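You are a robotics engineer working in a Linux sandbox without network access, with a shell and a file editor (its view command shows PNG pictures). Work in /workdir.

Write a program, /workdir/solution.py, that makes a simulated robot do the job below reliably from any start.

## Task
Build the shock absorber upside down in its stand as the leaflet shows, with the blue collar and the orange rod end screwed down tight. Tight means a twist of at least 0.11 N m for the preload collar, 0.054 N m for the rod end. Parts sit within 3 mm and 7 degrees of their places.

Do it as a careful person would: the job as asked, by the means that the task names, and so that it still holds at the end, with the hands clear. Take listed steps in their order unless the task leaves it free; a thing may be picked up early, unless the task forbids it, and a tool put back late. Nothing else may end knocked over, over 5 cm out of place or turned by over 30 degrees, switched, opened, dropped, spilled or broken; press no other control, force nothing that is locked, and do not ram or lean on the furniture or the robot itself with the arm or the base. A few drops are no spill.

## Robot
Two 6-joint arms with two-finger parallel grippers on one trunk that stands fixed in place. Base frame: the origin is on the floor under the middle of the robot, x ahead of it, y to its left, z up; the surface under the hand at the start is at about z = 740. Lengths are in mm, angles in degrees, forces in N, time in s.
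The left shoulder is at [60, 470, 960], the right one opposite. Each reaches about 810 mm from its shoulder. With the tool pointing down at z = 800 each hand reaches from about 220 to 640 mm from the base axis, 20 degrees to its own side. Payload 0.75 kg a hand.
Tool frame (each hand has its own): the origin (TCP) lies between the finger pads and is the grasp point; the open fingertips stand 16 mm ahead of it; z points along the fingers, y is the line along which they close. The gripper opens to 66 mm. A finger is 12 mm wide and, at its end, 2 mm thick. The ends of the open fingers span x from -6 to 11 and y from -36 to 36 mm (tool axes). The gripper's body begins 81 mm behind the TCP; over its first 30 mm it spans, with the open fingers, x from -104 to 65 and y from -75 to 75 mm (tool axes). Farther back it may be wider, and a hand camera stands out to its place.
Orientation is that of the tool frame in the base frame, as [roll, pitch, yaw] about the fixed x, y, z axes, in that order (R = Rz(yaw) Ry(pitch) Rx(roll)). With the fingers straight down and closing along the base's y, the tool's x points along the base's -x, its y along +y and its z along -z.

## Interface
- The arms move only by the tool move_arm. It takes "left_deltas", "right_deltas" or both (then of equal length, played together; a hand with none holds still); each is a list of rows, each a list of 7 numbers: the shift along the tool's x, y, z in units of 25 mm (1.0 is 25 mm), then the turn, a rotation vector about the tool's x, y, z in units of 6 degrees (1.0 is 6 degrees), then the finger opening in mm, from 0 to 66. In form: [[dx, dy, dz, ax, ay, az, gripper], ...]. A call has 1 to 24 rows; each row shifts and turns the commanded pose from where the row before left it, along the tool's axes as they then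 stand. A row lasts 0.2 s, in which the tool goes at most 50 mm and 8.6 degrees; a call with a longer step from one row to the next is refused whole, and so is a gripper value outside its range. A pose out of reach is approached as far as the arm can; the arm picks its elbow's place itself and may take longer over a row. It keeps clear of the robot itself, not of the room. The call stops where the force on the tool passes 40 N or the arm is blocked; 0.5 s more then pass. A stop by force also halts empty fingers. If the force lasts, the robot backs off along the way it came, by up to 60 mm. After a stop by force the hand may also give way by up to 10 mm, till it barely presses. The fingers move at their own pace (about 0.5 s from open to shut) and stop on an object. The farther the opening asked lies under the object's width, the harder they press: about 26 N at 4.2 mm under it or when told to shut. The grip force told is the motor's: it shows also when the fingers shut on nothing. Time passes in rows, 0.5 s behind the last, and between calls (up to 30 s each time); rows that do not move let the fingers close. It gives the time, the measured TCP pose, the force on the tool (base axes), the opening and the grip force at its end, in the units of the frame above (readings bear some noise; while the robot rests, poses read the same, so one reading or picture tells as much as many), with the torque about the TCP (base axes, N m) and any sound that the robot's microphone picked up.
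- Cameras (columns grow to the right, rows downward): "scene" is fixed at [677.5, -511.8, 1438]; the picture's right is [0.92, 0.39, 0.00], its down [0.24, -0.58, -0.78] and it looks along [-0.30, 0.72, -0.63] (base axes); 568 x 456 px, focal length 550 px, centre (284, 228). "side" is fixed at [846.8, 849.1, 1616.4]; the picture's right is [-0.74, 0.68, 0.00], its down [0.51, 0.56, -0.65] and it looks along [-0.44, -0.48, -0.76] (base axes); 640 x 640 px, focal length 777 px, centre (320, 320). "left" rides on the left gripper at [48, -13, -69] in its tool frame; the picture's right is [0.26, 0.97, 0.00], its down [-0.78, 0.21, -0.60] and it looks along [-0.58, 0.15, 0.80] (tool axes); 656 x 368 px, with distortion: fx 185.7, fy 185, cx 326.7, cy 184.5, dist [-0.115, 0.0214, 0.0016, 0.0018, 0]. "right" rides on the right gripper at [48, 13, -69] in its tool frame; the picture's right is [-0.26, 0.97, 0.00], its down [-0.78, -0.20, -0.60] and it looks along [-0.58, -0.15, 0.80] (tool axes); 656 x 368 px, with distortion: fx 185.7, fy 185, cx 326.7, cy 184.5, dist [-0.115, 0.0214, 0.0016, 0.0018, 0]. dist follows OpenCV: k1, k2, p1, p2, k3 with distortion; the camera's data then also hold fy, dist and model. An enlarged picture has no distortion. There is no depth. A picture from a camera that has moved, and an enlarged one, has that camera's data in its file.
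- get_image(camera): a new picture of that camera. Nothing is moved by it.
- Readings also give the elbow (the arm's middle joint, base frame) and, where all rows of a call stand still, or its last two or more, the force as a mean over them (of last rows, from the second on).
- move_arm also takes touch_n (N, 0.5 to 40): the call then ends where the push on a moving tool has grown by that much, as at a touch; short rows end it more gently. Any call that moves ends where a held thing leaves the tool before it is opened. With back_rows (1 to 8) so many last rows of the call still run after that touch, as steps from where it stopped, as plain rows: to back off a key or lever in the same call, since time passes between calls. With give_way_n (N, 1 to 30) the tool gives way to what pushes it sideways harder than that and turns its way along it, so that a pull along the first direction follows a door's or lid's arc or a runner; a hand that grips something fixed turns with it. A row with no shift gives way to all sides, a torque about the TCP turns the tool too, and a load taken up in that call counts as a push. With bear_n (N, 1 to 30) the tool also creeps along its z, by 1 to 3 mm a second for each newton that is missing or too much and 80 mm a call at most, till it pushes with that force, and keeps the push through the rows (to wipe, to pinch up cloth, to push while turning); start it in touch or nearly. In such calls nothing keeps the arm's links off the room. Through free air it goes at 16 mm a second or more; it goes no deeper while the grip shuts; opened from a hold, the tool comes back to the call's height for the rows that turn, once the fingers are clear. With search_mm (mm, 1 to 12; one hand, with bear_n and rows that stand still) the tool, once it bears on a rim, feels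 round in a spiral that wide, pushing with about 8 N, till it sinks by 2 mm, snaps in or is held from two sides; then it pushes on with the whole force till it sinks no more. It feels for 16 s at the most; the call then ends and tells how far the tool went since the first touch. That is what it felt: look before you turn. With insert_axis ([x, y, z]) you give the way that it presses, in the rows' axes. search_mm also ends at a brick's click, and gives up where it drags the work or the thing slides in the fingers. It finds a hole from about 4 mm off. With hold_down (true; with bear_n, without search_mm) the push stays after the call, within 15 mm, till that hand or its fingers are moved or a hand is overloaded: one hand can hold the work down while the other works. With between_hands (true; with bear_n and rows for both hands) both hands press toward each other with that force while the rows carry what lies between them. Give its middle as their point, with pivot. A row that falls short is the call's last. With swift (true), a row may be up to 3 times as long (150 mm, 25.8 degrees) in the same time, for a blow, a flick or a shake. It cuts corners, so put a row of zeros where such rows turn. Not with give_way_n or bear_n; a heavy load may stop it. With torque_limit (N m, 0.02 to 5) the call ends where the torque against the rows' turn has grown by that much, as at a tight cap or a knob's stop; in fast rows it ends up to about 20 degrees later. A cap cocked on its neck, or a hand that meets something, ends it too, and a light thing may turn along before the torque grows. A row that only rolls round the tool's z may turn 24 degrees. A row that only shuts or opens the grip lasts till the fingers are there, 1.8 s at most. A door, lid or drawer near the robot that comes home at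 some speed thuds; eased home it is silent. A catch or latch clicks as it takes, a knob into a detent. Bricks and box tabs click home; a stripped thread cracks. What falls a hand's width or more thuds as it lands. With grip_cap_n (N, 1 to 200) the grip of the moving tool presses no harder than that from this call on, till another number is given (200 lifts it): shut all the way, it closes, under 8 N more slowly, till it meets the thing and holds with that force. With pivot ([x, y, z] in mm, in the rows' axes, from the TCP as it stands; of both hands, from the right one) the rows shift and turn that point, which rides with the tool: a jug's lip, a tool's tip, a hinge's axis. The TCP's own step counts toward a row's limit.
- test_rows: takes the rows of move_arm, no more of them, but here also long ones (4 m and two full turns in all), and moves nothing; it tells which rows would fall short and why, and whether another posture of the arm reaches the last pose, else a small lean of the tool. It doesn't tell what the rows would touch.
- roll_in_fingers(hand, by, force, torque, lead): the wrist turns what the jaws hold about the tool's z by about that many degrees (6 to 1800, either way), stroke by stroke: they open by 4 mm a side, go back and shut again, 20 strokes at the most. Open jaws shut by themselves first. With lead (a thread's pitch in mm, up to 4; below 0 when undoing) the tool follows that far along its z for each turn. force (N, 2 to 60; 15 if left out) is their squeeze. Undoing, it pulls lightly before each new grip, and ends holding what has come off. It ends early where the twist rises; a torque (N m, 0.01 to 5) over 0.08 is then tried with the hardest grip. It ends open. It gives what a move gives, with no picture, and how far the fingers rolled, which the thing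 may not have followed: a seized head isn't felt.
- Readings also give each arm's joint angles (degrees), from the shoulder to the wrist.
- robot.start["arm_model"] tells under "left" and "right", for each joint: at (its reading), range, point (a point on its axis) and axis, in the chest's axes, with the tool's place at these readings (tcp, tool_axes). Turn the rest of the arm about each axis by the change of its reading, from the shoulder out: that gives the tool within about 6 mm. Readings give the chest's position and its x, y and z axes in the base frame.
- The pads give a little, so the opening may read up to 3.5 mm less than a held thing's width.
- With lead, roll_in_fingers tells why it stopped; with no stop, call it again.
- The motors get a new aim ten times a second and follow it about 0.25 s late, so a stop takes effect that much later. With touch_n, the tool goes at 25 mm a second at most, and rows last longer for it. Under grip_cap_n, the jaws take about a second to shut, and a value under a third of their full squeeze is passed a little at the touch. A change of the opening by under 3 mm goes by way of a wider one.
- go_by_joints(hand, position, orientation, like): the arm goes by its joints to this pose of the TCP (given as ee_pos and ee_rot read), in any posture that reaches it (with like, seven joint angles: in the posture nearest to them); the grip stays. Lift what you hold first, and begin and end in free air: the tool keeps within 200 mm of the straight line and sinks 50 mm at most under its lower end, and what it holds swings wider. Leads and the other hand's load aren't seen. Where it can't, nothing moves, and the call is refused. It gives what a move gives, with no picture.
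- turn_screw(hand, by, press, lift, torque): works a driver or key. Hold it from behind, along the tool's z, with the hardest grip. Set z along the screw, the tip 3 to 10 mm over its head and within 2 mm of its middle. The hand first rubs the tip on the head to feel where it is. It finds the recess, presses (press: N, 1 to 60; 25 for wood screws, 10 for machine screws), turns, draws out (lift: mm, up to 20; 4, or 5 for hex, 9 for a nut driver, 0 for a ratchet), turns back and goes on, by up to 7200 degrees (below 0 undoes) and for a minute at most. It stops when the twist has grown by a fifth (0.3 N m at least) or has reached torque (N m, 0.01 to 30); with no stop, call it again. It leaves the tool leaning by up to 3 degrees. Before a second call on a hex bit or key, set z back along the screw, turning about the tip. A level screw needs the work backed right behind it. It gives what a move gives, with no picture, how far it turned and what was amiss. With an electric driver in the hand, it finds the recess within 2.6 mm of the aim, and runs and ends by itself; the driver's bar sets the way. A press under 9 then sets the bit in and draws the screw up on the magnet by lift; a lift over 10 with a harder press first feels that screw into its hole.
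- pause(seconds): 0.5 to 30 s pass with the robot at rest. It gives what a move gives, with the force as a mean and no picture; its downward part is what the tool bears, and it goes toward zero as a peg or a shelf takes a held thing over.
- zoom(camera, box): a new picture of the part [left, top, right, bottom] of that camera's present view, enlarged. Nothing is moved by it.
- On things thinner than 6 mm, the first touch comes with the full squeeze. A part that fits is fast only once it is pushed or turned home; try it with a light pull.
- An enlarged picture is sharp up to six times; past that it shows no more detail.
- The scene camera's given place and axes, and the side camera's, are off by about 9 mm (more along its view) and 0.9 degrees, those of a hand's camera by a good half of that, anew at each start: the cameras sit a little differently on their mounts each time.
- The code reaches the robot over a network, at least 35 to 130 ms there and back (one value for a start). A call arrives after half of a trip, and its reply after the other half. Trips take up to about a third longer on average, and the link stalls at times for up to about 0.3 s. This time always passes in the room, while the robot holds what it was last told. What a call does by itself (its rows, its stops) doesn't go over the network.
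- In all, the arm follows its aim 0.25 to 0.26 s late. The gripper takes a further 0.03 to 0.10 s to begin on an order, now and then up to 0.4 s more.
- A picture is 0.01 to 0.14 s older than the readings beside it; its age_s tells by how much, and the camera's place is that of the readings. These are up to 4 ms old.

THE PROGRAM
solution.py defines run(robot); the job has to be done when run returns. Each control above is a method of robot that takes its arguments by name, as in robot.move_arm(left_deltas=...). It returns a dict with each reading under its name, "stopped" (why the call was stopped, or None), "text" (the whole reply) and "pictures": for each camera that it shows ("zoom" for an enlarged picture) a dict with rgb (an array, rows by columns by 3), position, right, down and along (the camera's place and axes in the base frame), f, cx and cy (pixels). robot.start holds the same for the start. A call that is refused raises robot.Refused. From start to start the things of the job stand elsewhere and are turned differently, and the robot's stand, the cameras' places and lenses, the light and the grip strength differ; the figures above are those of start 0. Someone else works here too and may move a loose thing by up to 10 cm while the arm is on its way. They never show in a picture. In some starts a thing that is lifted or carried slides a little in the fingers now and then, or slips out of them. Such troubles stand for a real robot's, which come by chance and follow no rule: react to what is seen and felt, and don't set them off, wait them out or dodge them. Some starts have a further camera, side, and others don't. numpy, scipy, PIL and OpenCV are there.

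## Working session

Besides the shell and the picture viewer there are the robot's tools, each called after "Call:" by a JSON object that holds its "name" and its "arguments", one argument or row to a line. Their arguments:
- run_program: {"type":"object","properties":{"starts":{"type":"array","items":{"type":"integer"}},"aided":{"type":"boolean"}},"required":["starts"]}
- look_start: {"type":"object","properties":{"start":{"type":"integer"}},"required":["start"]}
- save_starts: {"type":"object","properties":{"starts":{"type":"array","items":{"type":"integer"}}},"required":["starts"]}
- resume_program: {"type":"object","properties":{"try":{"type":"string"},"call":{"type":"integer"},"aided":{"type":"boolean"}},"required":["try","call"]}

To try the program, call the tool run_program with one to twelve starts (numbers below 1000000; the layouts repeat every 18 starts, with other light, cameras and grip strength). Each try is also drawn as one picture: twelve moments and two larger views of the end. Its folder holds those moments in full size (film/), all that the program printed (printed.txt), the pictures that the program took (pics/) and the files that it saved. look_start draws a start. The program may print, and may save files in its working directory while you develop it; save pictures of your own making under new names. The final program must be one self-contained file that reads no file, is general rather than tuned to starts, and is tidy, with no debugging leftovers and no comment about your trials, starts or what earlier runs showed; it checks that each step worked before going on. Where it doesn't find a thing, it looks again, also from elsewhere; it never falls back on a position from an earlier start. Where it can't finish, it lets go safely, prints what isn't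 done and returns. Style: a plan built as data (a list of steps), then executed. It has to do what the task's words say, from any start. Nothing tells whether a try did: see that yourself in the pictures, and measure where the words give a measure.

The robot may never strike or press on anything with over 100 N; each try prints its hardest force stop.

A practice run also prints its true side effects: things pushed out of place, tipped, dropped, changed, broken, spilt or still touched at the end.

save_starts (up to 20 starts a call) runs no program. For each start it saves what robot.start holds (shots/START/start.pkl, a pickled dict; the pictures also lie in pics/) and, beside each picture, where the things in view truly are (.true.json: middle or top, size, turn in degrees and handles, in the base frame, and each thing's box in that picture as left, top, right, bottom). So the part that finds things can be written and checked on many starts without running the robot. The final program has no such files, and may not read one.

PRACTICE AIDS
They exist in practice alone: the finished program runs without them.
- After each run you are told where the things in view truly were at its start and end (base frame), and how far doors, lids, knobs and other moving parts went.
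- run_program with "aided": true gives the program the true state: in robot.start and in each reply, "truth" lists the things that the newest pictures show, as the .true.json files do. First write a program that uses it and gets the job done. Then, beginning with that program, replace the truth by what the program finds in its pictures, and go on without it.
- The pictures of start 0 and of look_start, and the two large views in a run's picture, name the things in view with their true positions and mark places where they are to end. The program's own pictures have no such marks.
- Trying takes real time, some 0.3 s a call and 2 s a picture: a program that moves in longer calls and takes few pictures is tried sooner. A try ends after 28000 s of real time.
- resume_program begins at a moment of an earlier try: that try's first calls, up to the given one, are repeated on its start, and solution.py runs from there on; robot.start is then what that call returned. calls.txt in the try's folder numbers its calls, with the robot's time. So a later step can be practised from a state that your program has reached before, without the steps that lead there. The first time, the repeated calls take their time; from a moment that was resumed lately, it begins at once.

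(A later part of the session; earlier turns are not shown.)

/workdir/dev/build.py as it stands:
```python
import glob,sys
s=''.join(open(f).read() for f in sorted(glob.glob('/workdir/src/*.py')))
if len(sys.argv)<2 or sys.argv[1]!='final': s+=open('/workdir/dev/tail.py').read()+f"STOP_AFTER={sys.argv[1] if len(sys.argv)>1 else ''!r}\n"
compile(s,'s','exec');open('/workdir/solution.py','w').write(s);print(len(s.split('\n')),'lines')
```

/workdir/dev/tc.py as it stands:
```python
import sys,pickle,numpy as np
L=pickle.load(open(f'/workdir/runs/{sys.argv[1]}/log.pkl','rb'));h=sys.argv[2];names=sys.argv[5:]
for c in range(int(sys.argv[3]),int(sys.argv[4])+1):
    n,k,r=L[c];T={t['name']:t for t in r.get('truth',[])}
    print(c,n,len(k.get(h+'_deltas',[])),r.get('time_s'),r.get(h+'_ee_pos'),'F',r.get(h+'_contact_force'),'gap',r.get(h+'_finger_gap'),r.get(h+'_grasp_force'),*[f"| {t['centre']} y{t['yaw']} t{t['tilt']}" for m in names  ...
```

```bash
cd /workdir/dev; export OMP_NUM_THREADS=1 OPENBLAS_NUM_THREADS=1; python tc.py 030_start129 left 96 112 "shock body"; python tc.py 030_start131 left 88 103 "shock body"; cat ../runs/030_start129/trace.txt | head -60
```

```text
96 move_arm 3 211.6 [379.4, -77.8, 809.1] F [-3.2, 3.7, -2.8] gap 33.9 0.0 | [389.0, -75.0, 804.0] y-80.0 t0
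97 move_arm 4 213.2 [381.0, -78.1, 810.1] F [5.5, -9.7, -1.2] gap 33.9 0.0 | [389.0, -75.0, 804.0] y-80.0 t0
98 move_arm 3 214.4 [380.0, -75.5, 806.6] F [3.9, -7.9, -2.4] gap 33.9 0.0 | [389.0, -75.0, 804.0] y-80.0 t0
99 move_arm 3 215.7 [380.9, -77.7, 809.1] F [4.8, -9.1, -2.2] gap 33.9 0.0 | [389.0, -75.0, 804.0] y-80.0 t0
100 move_arm 4 217.1 [380.5, -77.2, 809.0] F [0.8, -0.3, -1.7] gap 33.9 0.0 | [389.0, -75.0, 804.0] y-80.0 t0
101 zoom 0 None None F None gap None None | [389.0, -75.0, 804.0] y-80.0 t0
102 move_arm 1 218.4 [380.0, -76.7, 809.2] F [-0.1, 1.0, 0.1] gap 18.6 32.9 | [389.0, -75.0, 804.0] y-80.0 t0
103 zoom 0 None None F None gap None None | [389.0, -75.0, 804.0] y-80.0 t0
104 move_arm 5 220.2 [379.0, -74.7, 810.0] F [0.8, -0.7, -2.0] gap 18.6 33.3 | [388.0, -73.0, 804.0] y-80.0 t1
105 move_arm 6 222.1 [379.9, -75.4, 818.1] F [0.2, 0.7, -4.5] gap 18.6 32.8 | [388.0, -74.0, 812.0] y-80.0 t1
106 move_arm 6 223.9 [382.0, -80.1, 836.1] F [5.1, -10.4, -2.2] gap 18.6 33.3 | [390.0, -79.0, 831.0] y-80.0 t0
107 move_arm 3 225.1 [379.5, -77.5, 849.7] F [5.9, -12.7, -2.9] gap 18.6 33.2 | [388.0, -76.0, 844.0] y-80.0 t0
108 zoom 0 None None F None gap None None | [388.0, -76.0, 844.0] y-80.0 t0
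109 move_arm 24 232.8 [380.2, 28.0, 907.3] F [6.3, -9.3, -1.4] gap 18.6 33.1 | [384.0, 36.0, 897.0] y8.0 t10
110 move_arm 17 237.2 [376.0, 81.5, 861.4] F [5.2, -6.3, 1.7] gap 0.0 26.1 | [360.0, -26.0, 750.0] y-7.0 t93
111 move_arm 1 238.2 [375.9, 82.2, 861.6] F [-1.7, 3.6, -0.6] gap 40.0 0.0 | [360.0, -26.0, 750.0] y-7.0 t93
112 move_arm 7 240.3 [374.9, 84.2, 913.5] F [0.0, -0.4, -4.4] gap 40.0 0.1 | [360.0, -26.0, 750.0] y-7.0 t93
88 zoom 0 None None F None gap None None | [539.0, -13.0, 804.0] y-92.0 t0
89 move_arm 5 181.6 [534.3, -3.6, 827.8] F [-9.3, 9.4, 1.0] gap 33.9 0.1 | [539.0, -13.0, 804.0] y-92.0 t0
90 move_arm 5 183.2 [535.9, -7.5, 816.6] F [-7.4, 8.7, 1.3] gap 33.9 0.1 | [539.0, -13.0, 804.0] y-92.0 t0
91 move_arm 4 184.6 [539.0, -9.3, 810.1] F [-9.6, 9.6, 1.0] gap 33.9 0.1 | [539.0, -13.0, 804.0] y-92.0 t0
92 zoom 0 None None F None gap None None | [539.0, -13.0, 804.0] y-92.0 t0
93 move_arm 1 185.9 [539.6, -9.1, 810.2] F [-5.5, 5.7, 0.3] gap 18.8 32.8 | [539.0, -13.0, 804.0] y-92.0 t0
94 zoom 0 None None F None gap None None | [539.0, -13.0, 804.0] y-92.0 t0
95 move_arm 5 187.7 [539.1, -9.1, 814.3] F [2.0, -0.1, -3.6] gap 18.8 32.8 | [539.0, -12.0, 808.0] y-92.0 t1
96 move_arm 5 189.2 [539.7, -9.9, 823.0] F [-0.4, 0.2, -3.8] gap 18.8 32.6 | [539.0, -13.0, 816.0] y-92.0 t1
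97 move_arm 5 190.8 [541.5, -11.8, 833.4] F [7.1, -7.0, -3.6] gap 18.8 32.9 | [541.0, -15.0, 827.0] y-92.0 t0
98 move_arm 4 192.1 [539.6, -9.0, 845.6] F [8.4, -6.5, -2.8] gap 18.8 33.6 | [539.0, -12.0, 839.0] y-92.0 t0
99 zoom 0 None None F None gap None None | [539.0, -12.0, 839.0] y-92.0 t0
100 move_arm 24 197.8 [522.4, 85.8, 883.3] F [7.3, -5.9, -2.0] gap 18.8 32.6 | [522.0, 82.0, 876.0] y-94.0 t0
101 move_arm 12 200.7 [501.2, 128.6, 860.6] F [0.6, -0.8, 1.8] gap 0.0 26.0 | [590.0, 67.0, 751.0] y117.0 t93
102 move_arm 1 201.7 [500.9, 128.8, 859.7] F [-0.2, 1.4, 1.2] gap 40.0 0.0 | [603.0, 69.0, 750.0] y-180.0 t93
103 move_arm 7 203.6 [498.6, 129.8, 916.0] F [0.0, 0.2, -4.1] gap 40.0 0.1 | [603.0, 69.0, 750.0] y-180.0 t93
   0 STEP raise the hands  t=0 real=0 cpu=1
   2 STEP calibrate cameras and arms  t=3 real=3 cpu=1
   5     travel left [ 430.  130. 1045.] err [ 0.1 -1.2 -2.1] q [-46. -59.  56.   8.  80. -31.]
  13       see stand 0.98 [390.8 128.5 754.9] y61.3 t4.0 | err [15.8 12.5 -0.1] y62 t0
  14       see holder 0.39 [ 376.5 -113.5  750.4] y-81.6 t4.2 | err [10.5 16.5 -0.6] y-80 t0 (old)
  15     travel left [ 380.  110. 1045.] err [-0.2  0.2  0.3] q [-50. -57.  51.   3.  92. -35.]
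  17       see stand 0.98 [392.2 126.9 757.4] y61.5 t4.0 | err [17.2 10.9  2.4] y62 t0
  18       see holder 0.75 [ 380.1 -117.8  740.4] y-80.8 t4.3 | err [ 14.1  12.2 -10.6] y-80 t0
  19     travel left [ 300.  150. 1045.] err [0.6 0.1 1.1] q [-53. -71.  72.  -0.  89. -38.]
  21       see stand 0.93 [394.1 124.9 759.5] y61.2 t4.2 | err [19.1  8.9  4.5] y62 t0
  22       see holder 0.86 [ 379.7 -119.9  743.2] y-81.4 t4.2 | err [13.7 10.1 -7.8] y-80 t0 (old)
  24     travel left [ 390.   95. 1045.] err [-1.4 -1.3 -1.5] q [-49. -47.  36.  -0. 102. -79.]
  26       see stand 0.99 [391.5 126.3 756.4] y62.0 t4.0 | err [16.5 10.3  1.4] y62 t0
  28     travel left [ 440.  170. 1045.] err [ 1.1  2.2 -1.2] q [-38. -53.  45.   0.  98.  61.]
  30       see stand 0.98 [389.2 133.2 749.8] y61.7 t4.4 | err [14.2 17.2 -5.2] y62 t0
  31       see holder 0.79 [ 377.9 -112.2  727.8] y-80.7 t4.7 | err [ 11.9  17.8 -23.2] y-80 t0 (old)
  35     travel right [ 430. -130. 1045.] err [-0.5  3.6 -5.6] q [ 46. -58.  55.  -8.  80.  31.]
  43       see stand 0.89 [381.9 124.6 763.7] y59.5 t2.1 | err [6.9 8.6 8.7] y62 t0
  44       see holder 0.82 [ 360.  -119.5  751.3] y-83.1 t1.1 | err [-6.  10.5  0.3] y-80 t0
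  45     travel right [ 380. -110. 1045.] err [ 1.4 -0.3  0.1] q [ 49. -57.  51.  -3.  91.  34.]
  47       see stand 0.89 [381.4 120.7 759.6] y59.3 t1.7 | err [6.4 4.7 4.6] y62 t0
  48       see holder 0.74 [ 359.1 -124.2  751.1] y-83.1 t1.2 | err [-6.9  5.8  0.1] y-80 t0
  49     travel right [ 300. -150. 1045.] err [-1.  -1.1  0.9] q [ 53. -71.  72.  -0.  89.  39.]
  51       see holder 0.78 [ 361.3 -130.   749.8] y-83.3 t1.6 | err [-4.7 -0.  -1.2] y-80 t0
  53     travel right [ 390.  -95. 1045.] err [ 0.8  1.7 -1.3] q [ 49. -47.  36.   0. 102.  78.]
  55       see holder 0.72 [ 359.2 -124.4  751.8] y-82.9 t1.5 | err [-6.8  5.6  0.8] y-80 t0
  57     travel right [ 440. -170. 1045.] err [-0.1 -1.2 -1.6] q [ 38. -52.  44.  -0.  98. -62.]
  59       see holder 0.36 [ 625.3 -282.4  758.7] y175.8 t3.5 | err [ 259.3 -152.4    7.7] y-80 t0
  59 offsets [ 1.7 -0.8  1.4 -4.2 -0.5  0.2] [ 0.6  0.3 -0.4 -1.3  0.1 -2.7]
  59 STEP find the things  t=102 real=191 cpu=22
  61     travel right [ 300. -150. 1045.] err [-1.  -0.9  0.9] q [ 53. -71.  72.  -0.  89.  38.]
  64     travel right [ 380. -110. 1045.] err [ 1.1  0.8 -0.1] q [ 50. -56.  50.  -3.  92.  34.]
  67     travel right [ 430. -130. 1045.] err [-1.5 -0.6 -1.9] q [ 46. -59.  56.  -7.  80.  31.]
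  73     travel left [ 300.  150. 1045.] err [ 0.1  0.1 -4.8] q [-54. -70.  72.   1.  89. -38.]
  76     travel left [ 380.  110. 1045.] err [ 0.7  0.2 -0.1] q [-49. -56.  51.   3.  92. -34.]
  79     travel left [ 430.  130. 1045.] err [ 0.5 -0.6 -1.2] q [-46. -59.  56.   8.  80. -31.]
  81     recognise stand True [373.4 116.6 755. ] y62.6 t0.0 | err [-1.6  0.6  0. ] y62 t0
  81     recognise holder True [ 365.3 -129.1  750.5] y-79.8 t0.0 | err [-0.7  0.9 -0.5] y-80 t0 (old)
  81     recognise leaflet True [356.  450.7 872.5] y-88.4 t0.0 | err [-4.   5.7 -0.5] y-89 t0
  81     recognise shock body True [388.5 -74.2 803.5] y93.0 t0.0 | err [-0.5  0.8 -0.5] y-80 t0
  81     recognise coil spring True [386.6  15.3 772. ] y54.3 t0.0 | err [-1.4  1.3  0. ] y71 t0
  81     recognise preload collar True [ 311.1 -207.5  748.5] y-171.5 t14.9 | err [-0.9 -1.5  0.5] y169 t15
  81     recognise rod end True [251.   11.5 753.3] y58.4 t0.0 | err [-1.  -0.5  0.3] y57 t0
  81     recognise spring seat True [467.9 -83.5 746. ] y-56.2 t0.0 | err [-1.1  1.5  0. ] y104 t0
  81     recognise bump stop True [459.9  -2.9 745.2] y-91.5 t0.0 | err [-2.1  2.1  0.2] y61 t0
  81 STEP bring the stand within reach  t=144 real=471 cpu=75
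  81 STEP put the shock body into the stand  t=144 real=471 cpu=75
  81     grasp shock body 2.8 left direct=True lean 20 q [ -57.  -25.   43.   -6.   53. -162.]
  83     travel left [377. -38. 891.] err [ 1.4 -0.5  0.9] q [ -56.  -38.   50.   -6.   58. -162.]
  84       see shock body 0.91 [389.4 -75.1 804.2] y93.0 t0.3 | err [ 0.4 -0.1  0.2] y-80 t0
  85       see holder 0.81 [ 367.1 -129.7  751.5] y-79.9 t0.2 | err [1.1 0.3 0.5] y-80 t0
  85     grasp shock body 2.8 left direct=True lean 20 q [-60. -25.  43.   4.  52. 168.]
  88     travel left [365. -46. 892.] err [ 0.5  1.6 -4.3] q [-60. -38.  52.   4.  56. 167.]
  90       see shock body 0.91 [389.1 -75.3 804.9] y-79.9 t0.4 | err [ 0.1 -0.3  0.9] y-80 t0
  91       settle [-1.   1.2 12.6] [ 0.1 -0.5  0.5] ang 0.1 F1
 100       settle [-0.4 -1.1  6.2] [ 1.8 -1.2  1.4] [1.1 0.4 0.7] [-0.6  1.1 -1.4] [-0.8 -0.9  1.1] [ 0.9 -1.2  2.2] [-0.2  1.5 -1.4] [ 0.8 -0.8  1.2] [ 0.4 -0.3  1. ] ang 0.1 F-2
 101       see shock body 0.84 [389.1 -75.4 805.2] y-79.9 t0.4 | err [ 0.1 -0.4  1.2] y-80 t0
 101       settle [ 0.4 -0.2  0.8] ang 0.1 F0
 102       grip left 0 -> 18.6
 103       see shock body 0.81 [388.8 -75.  805.3] y-79.8 t0.2 | err [-0.2  0.   1.3] y-80 t0
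```

```bash
cd /workdir; cat src/00_head.py src/60_job.py
```

```text
"""Build a shock absorber upside down in its stand.

Things are found by their colours in the hand cameras and measured by fitting
their outlines. The same fits calibrate each camera (against its own fingers)
and each arm (against the stand and the holder). One arm builds; the other
fetches what lies out of its reach. The job itself is the list PLAN at the end.

Lengths are in mm, angles in degrees, poses are 4 x 4 matrices.
"""
from copy import copy
from dataclasses import dataclass, replace
from itertools import product

import cv2
import numpy as np
from scipy.ndimage import maximum_filter
from scipy.optimize import least_squares
from scipy.spatial.transform import Rotation

TABLE = 740.0
X, Y, Z = np.eye(3)


class Trouble(Exception):
    """A step did not work out; it may be tried again."""


# ---------------------------------------------------------------- geometry

def unit(v):
    return v / (np.linalg.norm(v, axis=-1, keepdims=True) + 1e-12)


def norm(v):
    return np.linalg.norm(v, axis=-1)


def wrap(angle, period=360.0):
    return (angle + period / 2) % period - period / 2


def shift(v):
    """Pose(s) that shift by the vector(s) v."""
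    v = np.asarray(v, float)
    pose = np.tile(np.eye(4), v.shape[:-1] + (1, 1))
    pose[..., :3, 3] = v
    return pose


def turn(axis, angle=1.0):
    """Pose(s) that turn by the rotation vector(s) axis * angle."""
    vector = np.asarray(angle, float)[..., None] * axis
    pose = shift(np.zeros(vector.shape))
    matrix = Rotation.from_rotvec(vector.reshape(-1, 3), degrees=True).as_matrix()
    pose[..., :3, :3] = matrix.reshape(vector.shape + (3,))
    return pose


def rotation_vector(pose):
    vector = Rotation.from_matrix(pose[..., :3, :3].reshape(-1, 3, 3)).as_rotvec(degrees=True)
    return vector.reshape(pose.shape[:-2] + (3,))


def origin(pose):
    return pose[..., :3, 3]


def axis_of(pose):
    return pose[..., :3, 2]


def inverse(pose):
    return np.linalg.inv(pose)


def carry(pose, points):
    """Points given in the frame(s) pose, in the outer frame."""
    points = np.asarray(points, float)
    if points.ndim == 1:
        return pose[..., :3, :3] @ points + origin(pose)
    return points @ np.swapaxes(pose[..., :3, :3], -1, -2) + origin(pose)[..., None, :]


def turned_about(pose, point, vector):
    return shift(point) @ turn(vector) @ shift(-point) @ pose


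def angle_between(a, b):
    return np.degrees(np.arccos(np.clip((unit(a) * unit(b)).sum(-1), -1, 1)))


def swing(a, b):
    """The rotation vector that takes direction a to direction b."""
    return unit(np.cross(a, b)) * angle_between(a, b)


def heading(v):
    return np.degrees(np.arctan2(v[..., 1], v[..., 0]))


def yaw_of(pose):
    return heading(pose[..., :3, 0])


def between(a, b, fractions):
    """Poses on the straight way from pose a to pose b."""
    fractions = np.asarray(fractions, float)
    poses = turn(rotation_vector(b @ inverse(a)), fractions) @ a
    poses[:, :3, 3] = origin(a) + np.outer(fractions, origin(b) - origin(a))
    return poses


# --------------------------------------------------------------------- job

# Where a hand looks out from, above everything on the bench: x, y to its own side, lean, and yaw to that side.
LOOKOUTS = ((300, 150, 0, -15), (380, 110, 5, -15), (430, 130, 15, -15))
TURNED_LOOKOUTS = ((390, 95, 0, 30), (440, 170, 0, -100))
FAR_LOOKOUTS = ((260, 330, 0, 0), (450, 330, 10, 0), (500, 220, 25, -30), (440, 170, 0, 150))
OVER_SHOCK = TABLE + 175
PARKED = (295, 380, 0, -25)
TILES = ((137, 0, 347, 180), (307, 0, 517, 180))
WIDE = (137, 0, 517, 210)
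NEARBY = grid(range(-8, 9), range(-8, 9), [0]) * 1.5
GLIMPSED, SEEN, CLEARLY_SEEN = 0.2, 0.35, 0.55
# The shifts (along the camera's uncertain direction) and turns with which a part is offered to its place.
FEELING_FOR_SHAFT = ((0, 0), (0, 0), (1.5, 0), (-1.5, 0), (3, 0), (-3, 0))
FEELING_FOR_SLOT = ((0, 0), (0, 8), (0, -8), (2, 0), (-2, 0),
                    *((0, side * yaw) for yaw in range(19, 90, 13) for side in (1, -1)))


def lookout(arm, x, y, lean, yaw, height=1045):
    return shift([x, arm.side * y, height]) @ turn(Z, arm.side * yaw) @ turn(Y, -lean) @ DOWN


class Job:
    def __init__(self, robot):
        self.arms = [Arm(robot, hand) for hand in ("left", "right")]
        self.bench = Bench()
        self.places = self.bench.places
        self.stand_slid = False
        self.turned = {}
        self.free_twists = [0.03]   # read while a thread ran freely: the wrist's own friction

    # ---- moving about

    def travel(self, arm, goal):
        """Take an arm to a pose, with the other one out of the way."""
        for other in self.arms:
            if other is not arm:
                self.park(other)
        arm.follow(self.bench.route(arm, goal))

    def park(self, arm):
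        goal = lookout(arm, *PARKED, height=1090)
        if norm(origin(arm.pose) - origin(goal)) > 30:
            arm.follow(self.bench.route(arm, goal))

    def raise_hands(self):
        for arm in self.arms:
            arm.rise(1060, 25)

    def let_go(self):
        for arm in self.arms:
            if arm.load:
                self.set_down(arm)

    def withdraw(self):
        for arm in self.arms:
            self.park(arm)

    # ---- looking

    def calibrate(self):
        sightings = []
        for arm in self.arms:
            mounted, before = False, len(sightings)
            for where in LOOKOUTS[::-1] + TURNED_LOOKOUTS:
                self.travel(arm, lookout(arm, *where))
                mounted = mounted or arm.find_mount()
                wide = arm.view(WIDE)
                for kind in (STAND, HOLDER) if mounted else ():
                    sure, pose = spot(wide, kind)
                    if sure > GLIMPSED:
                        view = arm.look(carry(pose, kind.corners()), 8)
                        sure, pose = refine(view, kind, [pose], np.array([10, 10, 10, 4, 4, 4]))
                    if sure > CLEARLY_SEEN:
                        sightings.append((arm, kind, arm.pose, pose))
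            if len(sightings) < before + 2:
                raise Trouble(f"the {arm.hand} camera saw too little of the stand and the holder")
        calibrate(sightings)

    def survey(self, *wanted):
        """Find all loose things; where a wanted one is missing, look from farther afield too."""
        loose = [kind for kind in (STAND, HOLDER, LEAFLET, BODY, SPRING, COLLAR, ROD_END, SEAT, BUMP_STOP)
                 if kind not in self.bench.built and (kind in PARTS or kind not in self.places)]
        views = []
        for lookouts in (LOOKOUTS, TURNED_LOOKOUTS + FAR_LOOKOUTS):
            for arm in sorted(self.arms, key=lambda arm: abs(origin(arm.pose)[1])):
                arm.opening = 66
                for where in lookouts:
                    self.travel(arm, lookout(arm, *where))
                    views += [arm.view(box) for box in TILES]
            for kind in loose:
                self.places.pop(kind, None)
            missing = [kind for kind in loose if not self.recognise(kind, views) and kind in (wanted or loose)]
            if not missing:
                break
        self.bench.chart([view.behind(self.bench.blinds()) for view in views])
        if missing:
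            raise Trouble("cannot find the " + ", ".join(kind.name for kind in missing))
        self.bench.builder = min(self.arms, key=lambda arm: arm.distance(origin(self.places[STAND])))

    def recognise(self, kind, views):
        """Note where these views best agree that a thing is. Gives whether it shows at all."""
        def allowed(point):
            return on_bench(point) and not (kind is COLLAR and self.bench.over(STAND, point, -22))

        def support(finding):
            return sum([sure for sure, pose in found if norm(kind.middle(pose - finding[1])) < 10][:3]) + finding[0]

        blinds = self.bench.blinds(kind) if kind in PARTS else []
        if kind in PARTS and LEAFLET in self.places:
            blinds.append((LEAFLET.shape, self.places[LEAFLET]))
        found = [each for each in ranked(spot(view.behind(blinds), kind, allowed) for view in views) if each[0]]
        sure, pose = max(found, key=support, default=(0, None))
        if sure > SEEN:
            self.places[kind] = self.bench.rested(kind, pose) if kind in PARTS else levelled(pose)
        return sure > SEEN

    def examine(self, arm, kind, any_way_up=False):
        """Measure a loose thing from close by. Gives how far it is from how it was thought to lie."""
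        old = self.places[kind]
        view = arm.look(carry(old, kind.corners()), 14).behind(self.bench.blinds(kind))
        guesses = list(old @ turn(Z, np.arange(0, 180, 20))) if kind is BODY and not upright(old) else [old]
        if any_way_up:
            middle = kind.middle(old)
            guesses += [shift([*middle[:2], self.bench.floor(middle)]) @ pose for pose in kind.attitudes(True)]

        def spread(guess):
            firm = upright(guess) and not (any_way_up and kind.may_lean())
            return np.array([5, 5, 0.3, 0.3, 0.3, 8 * (kind is not BODY)] if firm else [5, 5, 1, 5, 5, 15])

        sure, pose = ranked(refine(view, kind, [guess], spread(guess), shifts=NEARBY) for guess in guesses)[0]
        if sure > SEEN:
            pose = pose @ turn(Z, 180 * (pose[:3, 0] @ old[:3, 0] < 0))
            self.places[kind] = self.bench.rested(kind, pose) if any_way_up else pose
            tilt = angle_between(axis_of(self.places[kind]), axis_of(old))
            return max(norm(kind.middle(pose) - kind.middle(old)), abs(wrap(tilt, 180 if kind.reversible else 360)) / 2)
        if not self.recognise(kind, [arm.view(WIDE)]):
            if kind in PARTS:
                del self.places[kind]
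            raise Trouble(f"the {kind.name} is not where it was")
        return np.inf

    def examine_stand(self, arm):
        """Measure the stand, and so the shock in it, from where this arm is. Gives how far it has moved."""
        old = levelled(self.places[STAND])
        blinds, spread = self.bench.blinds() + arm.blinds(), np.array([5, 5, 3, 0.03, 0.03, 10])
        view = arm.look(carry(old, STAND.corners()), 10).behind(blinds)
        sure, pose = refine(view, STAND, [old], spread, 4, NEARBY)
        if sure < CLEARLY_SEEN:
            elsewhere, guess = spot(arm.look(carry(old, STAND.corners()), 110).behind(arm.blinds()), STAND)
            if elsewhere > GLIMPSED:
                view = arm.look(carry(guess, STAND.corners()), 10).behind(arm.blinds())
                sure, pose = ranked([(sure, pose), refine(view, STAND, [levelled(guess)], spread, 4, NEARBY)])[0]
        if sure < SEEN:
            raise Trouble("the stand is not where it was")
        moved = pose @ inverse(self.places[STAND])
        for kind in (STAND, *self.bench.built):
            self.places[kind] = moved @ self.places[kind]
        return norm(origin(pose - old)[:2])

    def examine_shaft(self, arm):
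        """Measure how the body leans in its slot."""
        body = self.bench.seated(BODY)
        view = arm.look(carry(body, BODY.corners()), 8).behind(self.bench.blinds(BODY) + arm.blinds())
        self.places[BODY] = fit([(view, DAMPER)], body, np.array([0.1, 0.1, 0.1, 0.2, 0.2, 0]), body, 1.5)

    def examine_load(self, arm):
        """Measure how the held part sits in the fingers. Gives by how many degrees it has swung in them."""
        kind = arm.load
        if not arm.holds():
            raise Trouble(f"the {kind.name} has slipped from the fingers")
        held, pad = arm.pose @ arm.load_pose, carry(arm.pose, HANDLING[kind].pad())
        view = arm.look(carry(held, kind.corners()), 8).behind(self.bench.blinds(kind))
        plumb = arm.pose @ turn(Y, heading(-arm.pose[2, [2, 0]]))
        swings, needed = [0], SEEN
        if arm.gap > 10:
            spread = [2, 0.1, 2, 0.1, 3, 0.1]
            slides = 0.7 * grid(range(-7, 8), [0], range(-7, 32 if kind.height > 30 else 15))
            swings, needed = np.linspace(-30, 30, 2 * int(max(kind.height, 40) / 5) + 1), CLEARLY_SEEN
        elif kind in self.places:   # a narrow gap shows only one edge: trust the height while the part stands,
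            spread, slides = [2, 0.05, 0, 0, 0, 0], 0.5 * np.outer(range(-6, 7), X)
        else:                       # and from then on take it to slide straight down
            spread, slides = [0, 0.05, 2, 0, 0, 0], 0.7 * np.outer(range(-4, 15), Z)
        sure, pose = refine(view, kind, [held], np.array(spread), 1.5, axes=plumb)
        if sure < 0.75:
            slides, tried = slides @ plumb[:3, :3].T, []
            for guess in turned_about(held, pad, np.outer(swings, plumb[:3, 1])):
                scores = view.boldness(kind.shape, guess, slides)
                tried.append((scores.max(), shift(slides[scores.argmax()]) @ guess))
            surer, guess = refine(view, kind, [each for _, each in ranked(tried)[:5]], np.array(spread), 1, axes=plumb)
            if surer > max(sure + 0.07, needed):
                sure, pose = surer, guess
        if sure > SEEN:
            arm.load_pose = inverse(arm.pose) @ pose
        return angle_between(axis_of(held), axis_of(arm.pose @ arm.load_pose))

    def examine_mounted(self, arm, kind, heights):
        """Look for a part on the shock, about these heights over its place. Gives whether it is there."""
        seated = self.bench.seated(kind)
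        guesses = seated @ shift(np.outer(heights, Z))
        view = arm.look(carry(guesses, kind.corners()), 10).behind(self.bench.blinds(kind))
        if kind is BODY:
            view.blinds.append((STAND.shape, self.places[STAND]))
        if kind is ROD_END:
            guesses = [guess @ turn(Z, yaw) for guess in guesses for yaw in kind.yaws]
        sure, pose = refine(view, kind, guesses, np.array([0.5, 0.5, 2, 0.5, 0.5, 15 * (kind is ROD_END)]))
        there = sure > SEEN and norm(origin(inverse(seated) @ pose)[:2]) < 4
        if there:
            self.places[kind] = pose
        return there

    def inspect(self, kind):
        """Look for a part on the shock, from several sides if need be. Gives its height over its place, or None."""
        arm = self.bench.builder
        heights = [HANDLING[kind].thread]
        for viewpoint in self.bench.viewpoints():
            self.travel(arm, viewpoint)
            self.examine_stand(arm)
            if self.examine_mounted(arm, kind, heights):
                return origin(inverse(self.bench.seated(kind)) @ self.places[kind])[2]
            heights = np.arange(0, self.bench.way_in(kind) + 5, 5)
        return None

    # ---- taking and putting

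    def choose_grasp(self, kind):
        """Take a part straight to its place where that is easy; else have either arm set it down handier first."""
        bench, handling = self.bench, HANDLING[kind]
        if kind is STAND:
            return bench.grasp(bench.builder, kind, lambda *_: (None, np.zeros(1)), 0, handling.lean)
        best = min((bench.grasp(arm, kind, bench.mounting_costs, 0, handling.lean)
< truncated lines 344-378 >
...me} does not stay put")

    def align_with_holder(self, arm):
        """A body standing in the holder hides its tab, which lies along the holder."""
        body = self.places[BODY]
        if axis_of(body)[2] > 0.9 and origin(body)[2] > TABLE + 3:
            holder = shift((origin(body) - carry(self.places[HOLDER], HOLDER.patch)) * [1, 1, 0]) @ self.places[HOLDER]
            view = arm.look(carry(holder, HOLDER.corners()), 14).behind(self.bench.blinds())
            sure, pose = refine(view, HOLDER, [holder], np.array([5, 5, 0.3, 0.3, 0.3, 8]))
            self.places[HOLDER] = pose if sure > SEEN else holder
            if sure < SEEN:
                self.recognise(HOLDER, [arm.view(WIDE)])
            self.places[BODY] = shift(origin(body)) @ turn(Z, yaw_of(self.places[HOLDER]))

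    def take(self, kind):
        """Grip a thing where it lies."""
        grasp = self.approach(kind)
        arm, pad = grasp.arm, HANDLING[kind].pad()

        def goal():
            place = self.places[kind]
            if HANDLING[kind].is_round():
                place = shift(kind.middle(place) - kind.middle(grasp.place)) @ grasp.place
            return place @ grasp.grip

        arm.settle(backed(goal(), 18), pad, 2)
        arm.move(backed(goal(), 5), 6)
        arm.settle(goal(), pad)
        if self.examine(arm, kind) > 5:
            raise Trouble(f"the {kind.name} has moved")
        arm.settle(goal(), pad)
        held = inverse(arm.pose) @ goal() @ inverse(grasp.grip)
        held[1, 3] = inverse(grasp.grip)[1, 3]
        arm.pinch(HANDLING[kind].width(grasp.grip))
        arm.load, arm.load_pose = kind, held
        if not arm.holds():
            arm.snags.append(arm.pose)
            raise Trouble(f"the fingers missed the {kind.name}")
        return grasp

    def lift(self, arm):
        """Lift a part just gripped. Seen where it still stands, it also tells the hand's true height."""
        kind = arm.load
        self.examine_load(arm)
        place = self.bench.lifted_from = self.places.pop(kind)
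        if axis_of(place)[2] > 0.99:
            arm.trim(0.6 * np.clip(carry(place - arm.pose @ arm.load_pose, Z * HANDLING[kind].hold)[2], -4, 4))
        start, foot = arm.pose, origin(arm.load_pose)
        for height in (6, 12, 18) if kind is BODY else ():
            arm.nudge(foot, carry(start, foot) - carry(arm.pose, foot), (origin(arm.pose) - origin(start))[2] - height)
        arm.move(arm.raised(start, origin(start)[2] + 35), 10)
        self.examine_load(arm)

    def set_down(self, arm):
        """Put the held part on a bare spot."""
        kind = arm.load
        for leeway in (5, 8, 14, 20, 30):
            grip = inverse(arm.load_pose)
            targets, costs = self.bench.resting_costs(arm, kind, backed(grip, np.c_[[0, 4, 12]]))
            if np.isinf(costs.min()):
                break
            target = targets[(costs + [0, 10, 20]).min(1).argmin()]
            self.travel(arm, shift(Z * 30) @ target @ inverse(arm.load_pose))
            if self.examine_load(arm) > leeway:
                continue
            arm.move(shift(Z * 12) @ target @ inverse(arm.load_pose), 8)
            arm.lower(origin(arm.load_pose), shift(origin(target)), origin(target)[2] - 0.5, 3, 15)
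            if origin(arm.pose @ arm.load_pose)[2] < origin(target)[2] + leeway:
                arm.release(14)
                self.places[kind] = levelled(target) if axis_of(target)[2] > 0.5 else target
                arm.move(backed(arm.pose, 50), 12)
                return
            self.bench.room = np.minimum(self.bench.room, norm(self.bench.CELLS - origin(target)) - 20)
            arm.rise(origin(arm.pose)[2] + 30)
        raise Trouble(f"the {kind.name} cannot be set down as it is held")

    def hover(self, arm):
        """Bring the held part over its place and measure both. Gives the turn in which it can go in, if any."""
        kind, bench = arm.load, self.bench
        for _ in range(4):
            targets, costs = bench.mounting_costs(arm, kind, inverse(arm.load_pose)[None])
            if np.isinf(costs.min()) or angle_between(axis_of(arm.load_pose), -Z) > HANDLING[kind].lean * 1.3 + 5:
                break
            target = targets[costs.argmin()]
            spin = inverse(bench.seated(kind)) @ target
            goal = hovering(target @ inverse(arm.load_pose), bench.way_in(kind) + 18)
            self.travel(arm, arm.raised(goal, 0))
            swung, moved = self.examine_load(arm), self.examine_stand(arm)
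            if swung < 6 and moved < 15:
                return spin
        return None

    def insert(self, arm):
        """Lower the held part into its place and let go of it there; feel about for it if need be."""
        kind, handling, way_in = arm.load, HANDLING[arm.load], self.bench.way_in(arm.load)

        def foot():
            return origin(inverse(self.bench.seated(kind)) @ arm.pose @ arm.load_pose)

        def lower(height, step, tolerance):
            line = shift(offset * unit(arm.pose[:3, 0] * [1, 1, 0])) @ self.bench.seated(kind)
            return arm.lower(origin(arm.load_pose), line, origin(line)[2] + height, step, tolerance)

        last_yaw = 0
        for offset, yaw in FEELING_FOR_SLOT if kind is BODY else FEELING_FOR_SHAFT:
            arm.load_pose, last_yaw = arm.load_pose @ turn(Z, yaw - last_yaw), yaw
            spin = self.hover(arm)
            if spin is None:
                break
            if kind is not BODY:
                self.examine_shaft(arm)
            entry = self.bench.seated(kind) @ shift(Z * (way_in + 12)) @ spin
            arm.move(arm.reaching(entry @ inverse(arm.load_pose)), 8)
            lower(way_in + 5, 4, 1.5)
            if self.examine_load(arm) < 6 and (foot()[2] > way_in or norm(foot()[:2]) < 2):
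                if lower(way_in - 4, 2.5, 0.6) and lower(handling.thread + 6, 8, 2):
                    lower(handling.thread + 0.5, 3, 1.2)
                self.examine_load(arm)
            if foot()[2] < handling.caught and norm(foot()[:2]) < 4 + abs(offset):
                self.leave(arm)
                return
            arm.rise(origin(arm.pose)[2] + way_in + 14 - foot()[2])
        self.set_down(arm)
        raise Trouble(f"the {kind.name} does not go into its place")

    def leave(self, arm):
        """Let go of a part that is in its place; the rod end is first given a start on its thread."""
        kind = arm.load
        self.turned[kind] = 90 * (kind is ROD_END)
        if self.turned[kind]:
            arm.bear(7)
            arm.roll(self.turned[kind], 12)
        arm.bear(min(arm.push, 1))
        arm.release()
        arm.move(arm.reaching(backed(arm.pose, 30)), 10)
        arm.rise(OVER_SHOCK, 20)

    def come_down(self, kind):
        """Bring the builder's open fingers down over a part on the shock."""
        arm = self.bench.builder
        arm.opening = HANDLING[kind].opening()
        for _ in range(3):
            self.travel(arm, arm.raised(self.bench.stroke(kind)[0], OVER_SHOCK))
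            if self.examine_stand(arm) < 8:
                arm.move(arm.reaching(backed(self.bench.stroke(kind)[0], 12)), 15)
                return
        raise Trouble("the stand does not stay put")

    def grip_mounted(self, kind, tool):
        """Grip a part on the shock, with the hand turned like the pose tool."""
        arm, handling = self.bench.builder, HANDLING[kind]
        arm.roll(arm.linkage.angles(tool)[5] - arm.angles[5], 22)
        self.examine_stand(arm)
        self.examine_mounted(arm, kind, [origin(inverse(self.bench.seated(kind)) @ self.places[kind])[2]])
        tools = self.bench.rolling_costs(kind, self.places[kind])[0]
        arm.settle(shift(origin(tools[0]) - origin(tool)) @ tool, handling.pad() * Z, 1.2)
        arm.grip(0)
        if not -3.8 < arm.gap - handling.width(inverse(self.places[kind]) @ arm.pose) < 1.2:
            raise Trouble(f"the fingers missed the {kind.name}")

    def pull_off(self, kind):
        """Take a part that has stuck too high off the shock again."""
        arm = self.bench.builder
        self.come_down(kind)
        self.grip_mounted(kind, self.bench.stroke(kind)[0])
        arm.load, arm.load_pose = kind, inverse(arm.pose) @ self.places.pop(kind)
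        arm.rise(OVER_SHOCK + HANDLING[kind].hold)

    # ---- the steps

    def position_stand(self):
        """Slide the stand a little if the builder lacks the reach or the room to screw where it is."""
        if self.stand_slid or not self.bench.stand_shift().any():
            return
        arm = self.take(STAND).arm
        self.stand_slid = True
        arm.drag(self.bench.stand_shift())
        self.places[STAND] = levelled(arm.pose @ arm.load_pose)
        arm.release(30)
        arm.move(arm.raised(backed(arm.pose, 80), 0), 12)
        self.examine_stand(arm)

    def mount(self, kind):
        """Bring a part to its place on the shock and see that it is there."""
        for _ in range(10):
            holding = [arm for arm in self.arms if arm.load is kind]
            if holding:
                self.insert(holding[0])
                continue
            if kind not in self.places or self.bench.over(STAND, kind.middle(self.places[kind]), -30):
                self.places.pop(kind, None)
                height = self.inspect(kind)
                if height is None:
                    self.survey(kind)
                elif height > HANDLING[kind].thread + 4:
                    self.pull_off(kind)
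                else:
                    self.bench.built.append(kind)
                    return
                continue
            grasp = self.take(kind)
            self.lift(grasp.arm)
            if not grasp.direct:
                self.set_down(grasp.arm)
        raise Trouble(f"the {kind.name} is still not in its place")

    def tighten(self, kind):
        """Screw a part down, stroke by stroke, until it is tight."""
        arm, handling = self.bench.builder, HANDLING[kind]
        self.come_down(kind)
        resisted = 0
        for _ in range(40):
            to_go = handling.winding() - self.turned.setdefault(kind, 0)
            if to_go < -1080:
                break
            tool, length = self.bench.stroke(kind)
            self.grip_mounted(kind, tool)
            first, across = arm.angles[5], 90 * round((yaw_of(self.places[kind]) - yaw_of(arm.pose)) / 90)
            self.run_down(arm, first + min(length, to_go - 50))
            resisted = resisted + 1 if self.pull_tight(arm, handling, first + length, to_go) else 0
            self.turned[kind] += arm.angles[5] - first
            self.places[kind] = self.places[kind] @ turn(Z, yaw_of(arm.pose) + across - yaw_of(self.places[kind]))
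            arm.bear(1)
            arm.grip(handling.opening())
            early = self.turned[kind] < handling.winding() - 150
            if resisted >= (2 if early else 1):
                arm.rise(OVER_SHOCK, 15)
                return
        raise Trouble(f"the {kind.name} turns without getting tight")

    def run_down(self, arm, last):
        """Turn a part briskly along the free stretch of its thread, up to the tool roll last."""
        arm.bear(6)
        while arm.angles[5] < last - 3:
            if arm.roll(min(110, last - arm.angles[5]), 16, torque_limit=0.15):
                return
            self.free_twists.append(arm.twist)

    def pull_tight(self, arm, handling, last, to_go):
        """Turn a part gently up to the tool roll last, holding the stand down. Gives whether it became tight.

        Once the thread is used up, less margin is asked for, since weak fingers slide first.
        """
        enough = handling.twist * (0.75 if to_go < 0 else 1)
        yaw, lowest, twists = yaw_of(self.places[STAND]), origin(arm.pose)[2] - 4, [0]
        while arm.angles[5] < last - 3 and (len(twists) < 6 or origin(arm.pose)[2] > lowest):
            arm.bear(max(arm.push, handling.press))
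            arm.roll(min(3 if twists[-1] > 0.4 * handling.twist else 8, last - arm.angles[5]), 11)
            twists.append(arm.twist - np.median(self.free_twists))
            if min(twists[-2:]) > enough or twists[-1] > enough + 0.1:
                return True
            if twists[-1] > 0.4 * handling.twist or len(twists) % 3 == 0:
                self.examine_stand(arm)
                if wrap(yaw - yaw_of(self.places[STAND])) > 5:
                    return True
        return False

    def look_over(self):
        height = self.inspect(ROD_END)
        if height is None or abs(height) > 7:
            raise Trouble("the rod end is not seen in its place")

    def recover(self):
        """After a trouble, open fingers that hold no loose part, and lift the hands clear."""
        for arm in self.arms:
            if arm.opening == 0 and (arm.load is STAND or not arm.holds()):
                arm.bear(min(arm.push, 2))
                arm.release(max(14, 40 - arm.gap))
            height = OVER_SHOCK + (HANDLING[arm.load].hold if arm.load else 0)
            if origin(arm.pose)[2] < height - 10:
                arm.rise(height, 12)


@dataclass(frozen=True)
class Step:
    what: str
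    action: object
    arguments: tuple = ()
    tries: int = 6


PLAN = [
    Step("raise the hands", Job.raise_hands),
    Step("calibrate cameras and arms", Job.calibrate, tries=2),
    Step("find the things", Job.survey, tries=2),
    Step("bring the stand within reach", Job.position_stand),
    Step("put the shock body into the stand", Job.mount, (BODY,)),
    Step("put the preload collar on", Job.mount, (COLLAR,)),
    Step("screw the preload collar tight", Job.tighten, (COLLAR,)),
    Step("put the bump stop on", Job.mount, (BUMP_STOP,)),
    Step("put the coil spring on", Job.mount, (SPRING,)),
    Step("put the spring seat on", Job.mount, (SEAT,)),
    Step("put the rod end on", Job.mount, (ROD_END,)),
    Step("screw the rod end tight", Job.tighten, (ROD_END,)),
    Step("look the finished shock over", Job.look_over, tries=2),
    Step("take the hands clear", Job.withdraw),
]
WIND_DOWN = [
    Step("put down what is held", Job.let_go, tries=2),
    Step("take the hands clear", Job.withdraw, tries=2),
]


def perform(robot, job, step):
    """Try a step until it works. Gives whether it did."""
    for attempt in range(step.tries + 1):
        try:
            if attempt:
                job.recover()
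            if attempt < step.tries:
                step.action(job, *step.arguments)
                return True
        except (Trouble, robot.Refused) as trouble:
            print(f"{step.what}: {trouble}")
    return False


def run(robot):
    job = Job(robot)
    for number, step in enumerate(PLAN):
        if not perform(robot, job, step):
            for last_step in WIND_DOWN:
                perform(robot, job, last_step)
            print("Not done: " + "; ".join(step.what for step in PLAN[number:]))
            return
    print("The shock absorber is built.")
```

```bash
cd /workdir/dev; export OMP_NUM_THREADS=1 OPENBLAS_NUM_THREADS=1; python build.py final; python lint.py; tail -5 ../solution.py
```

```text
1879 lines
unused length in rectangle
unused width in rectangle
unused z in rectangle
unused arc in rectangle
unused gap in fingers
unused .0 in genexpr
unused pixels in boldness
unused .0 in genexpr
unused .0 in genexpr
unused .0 in genexpr
unused now in residuals
unused allowed in spot
unused .0 in genexpr
unused .0 in genexpr
unused .0 in genexpr
unused offsets in residuals
unused landmark in residuals
unused .0 in genexpr
unused .0 in genexpr
unused .0 in genexpr
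unused kind in leans
unused .0 in genexpr
unused but in blinds
unused but in solids
unused .0 in genexpr
unused arm in mounting_costs
unused .0 in genexpr
unused .0 in genexpr
unused .0 in genexpr
unused robot in __init__
unused wanted in survey
unused .0 in genexpr
unused .0 in genexpr
unused middle in examine
unused .0 in genexpr
unused .0 in genexpr
unused .0 in genexpr
            for last_step in WIND_DOWN:
                perform(robot, job, last_step)
            print("Not done: " + "; ".join(step.what for step in PLAN[number:]))
            return
    print("The shock absorber is built.")
```

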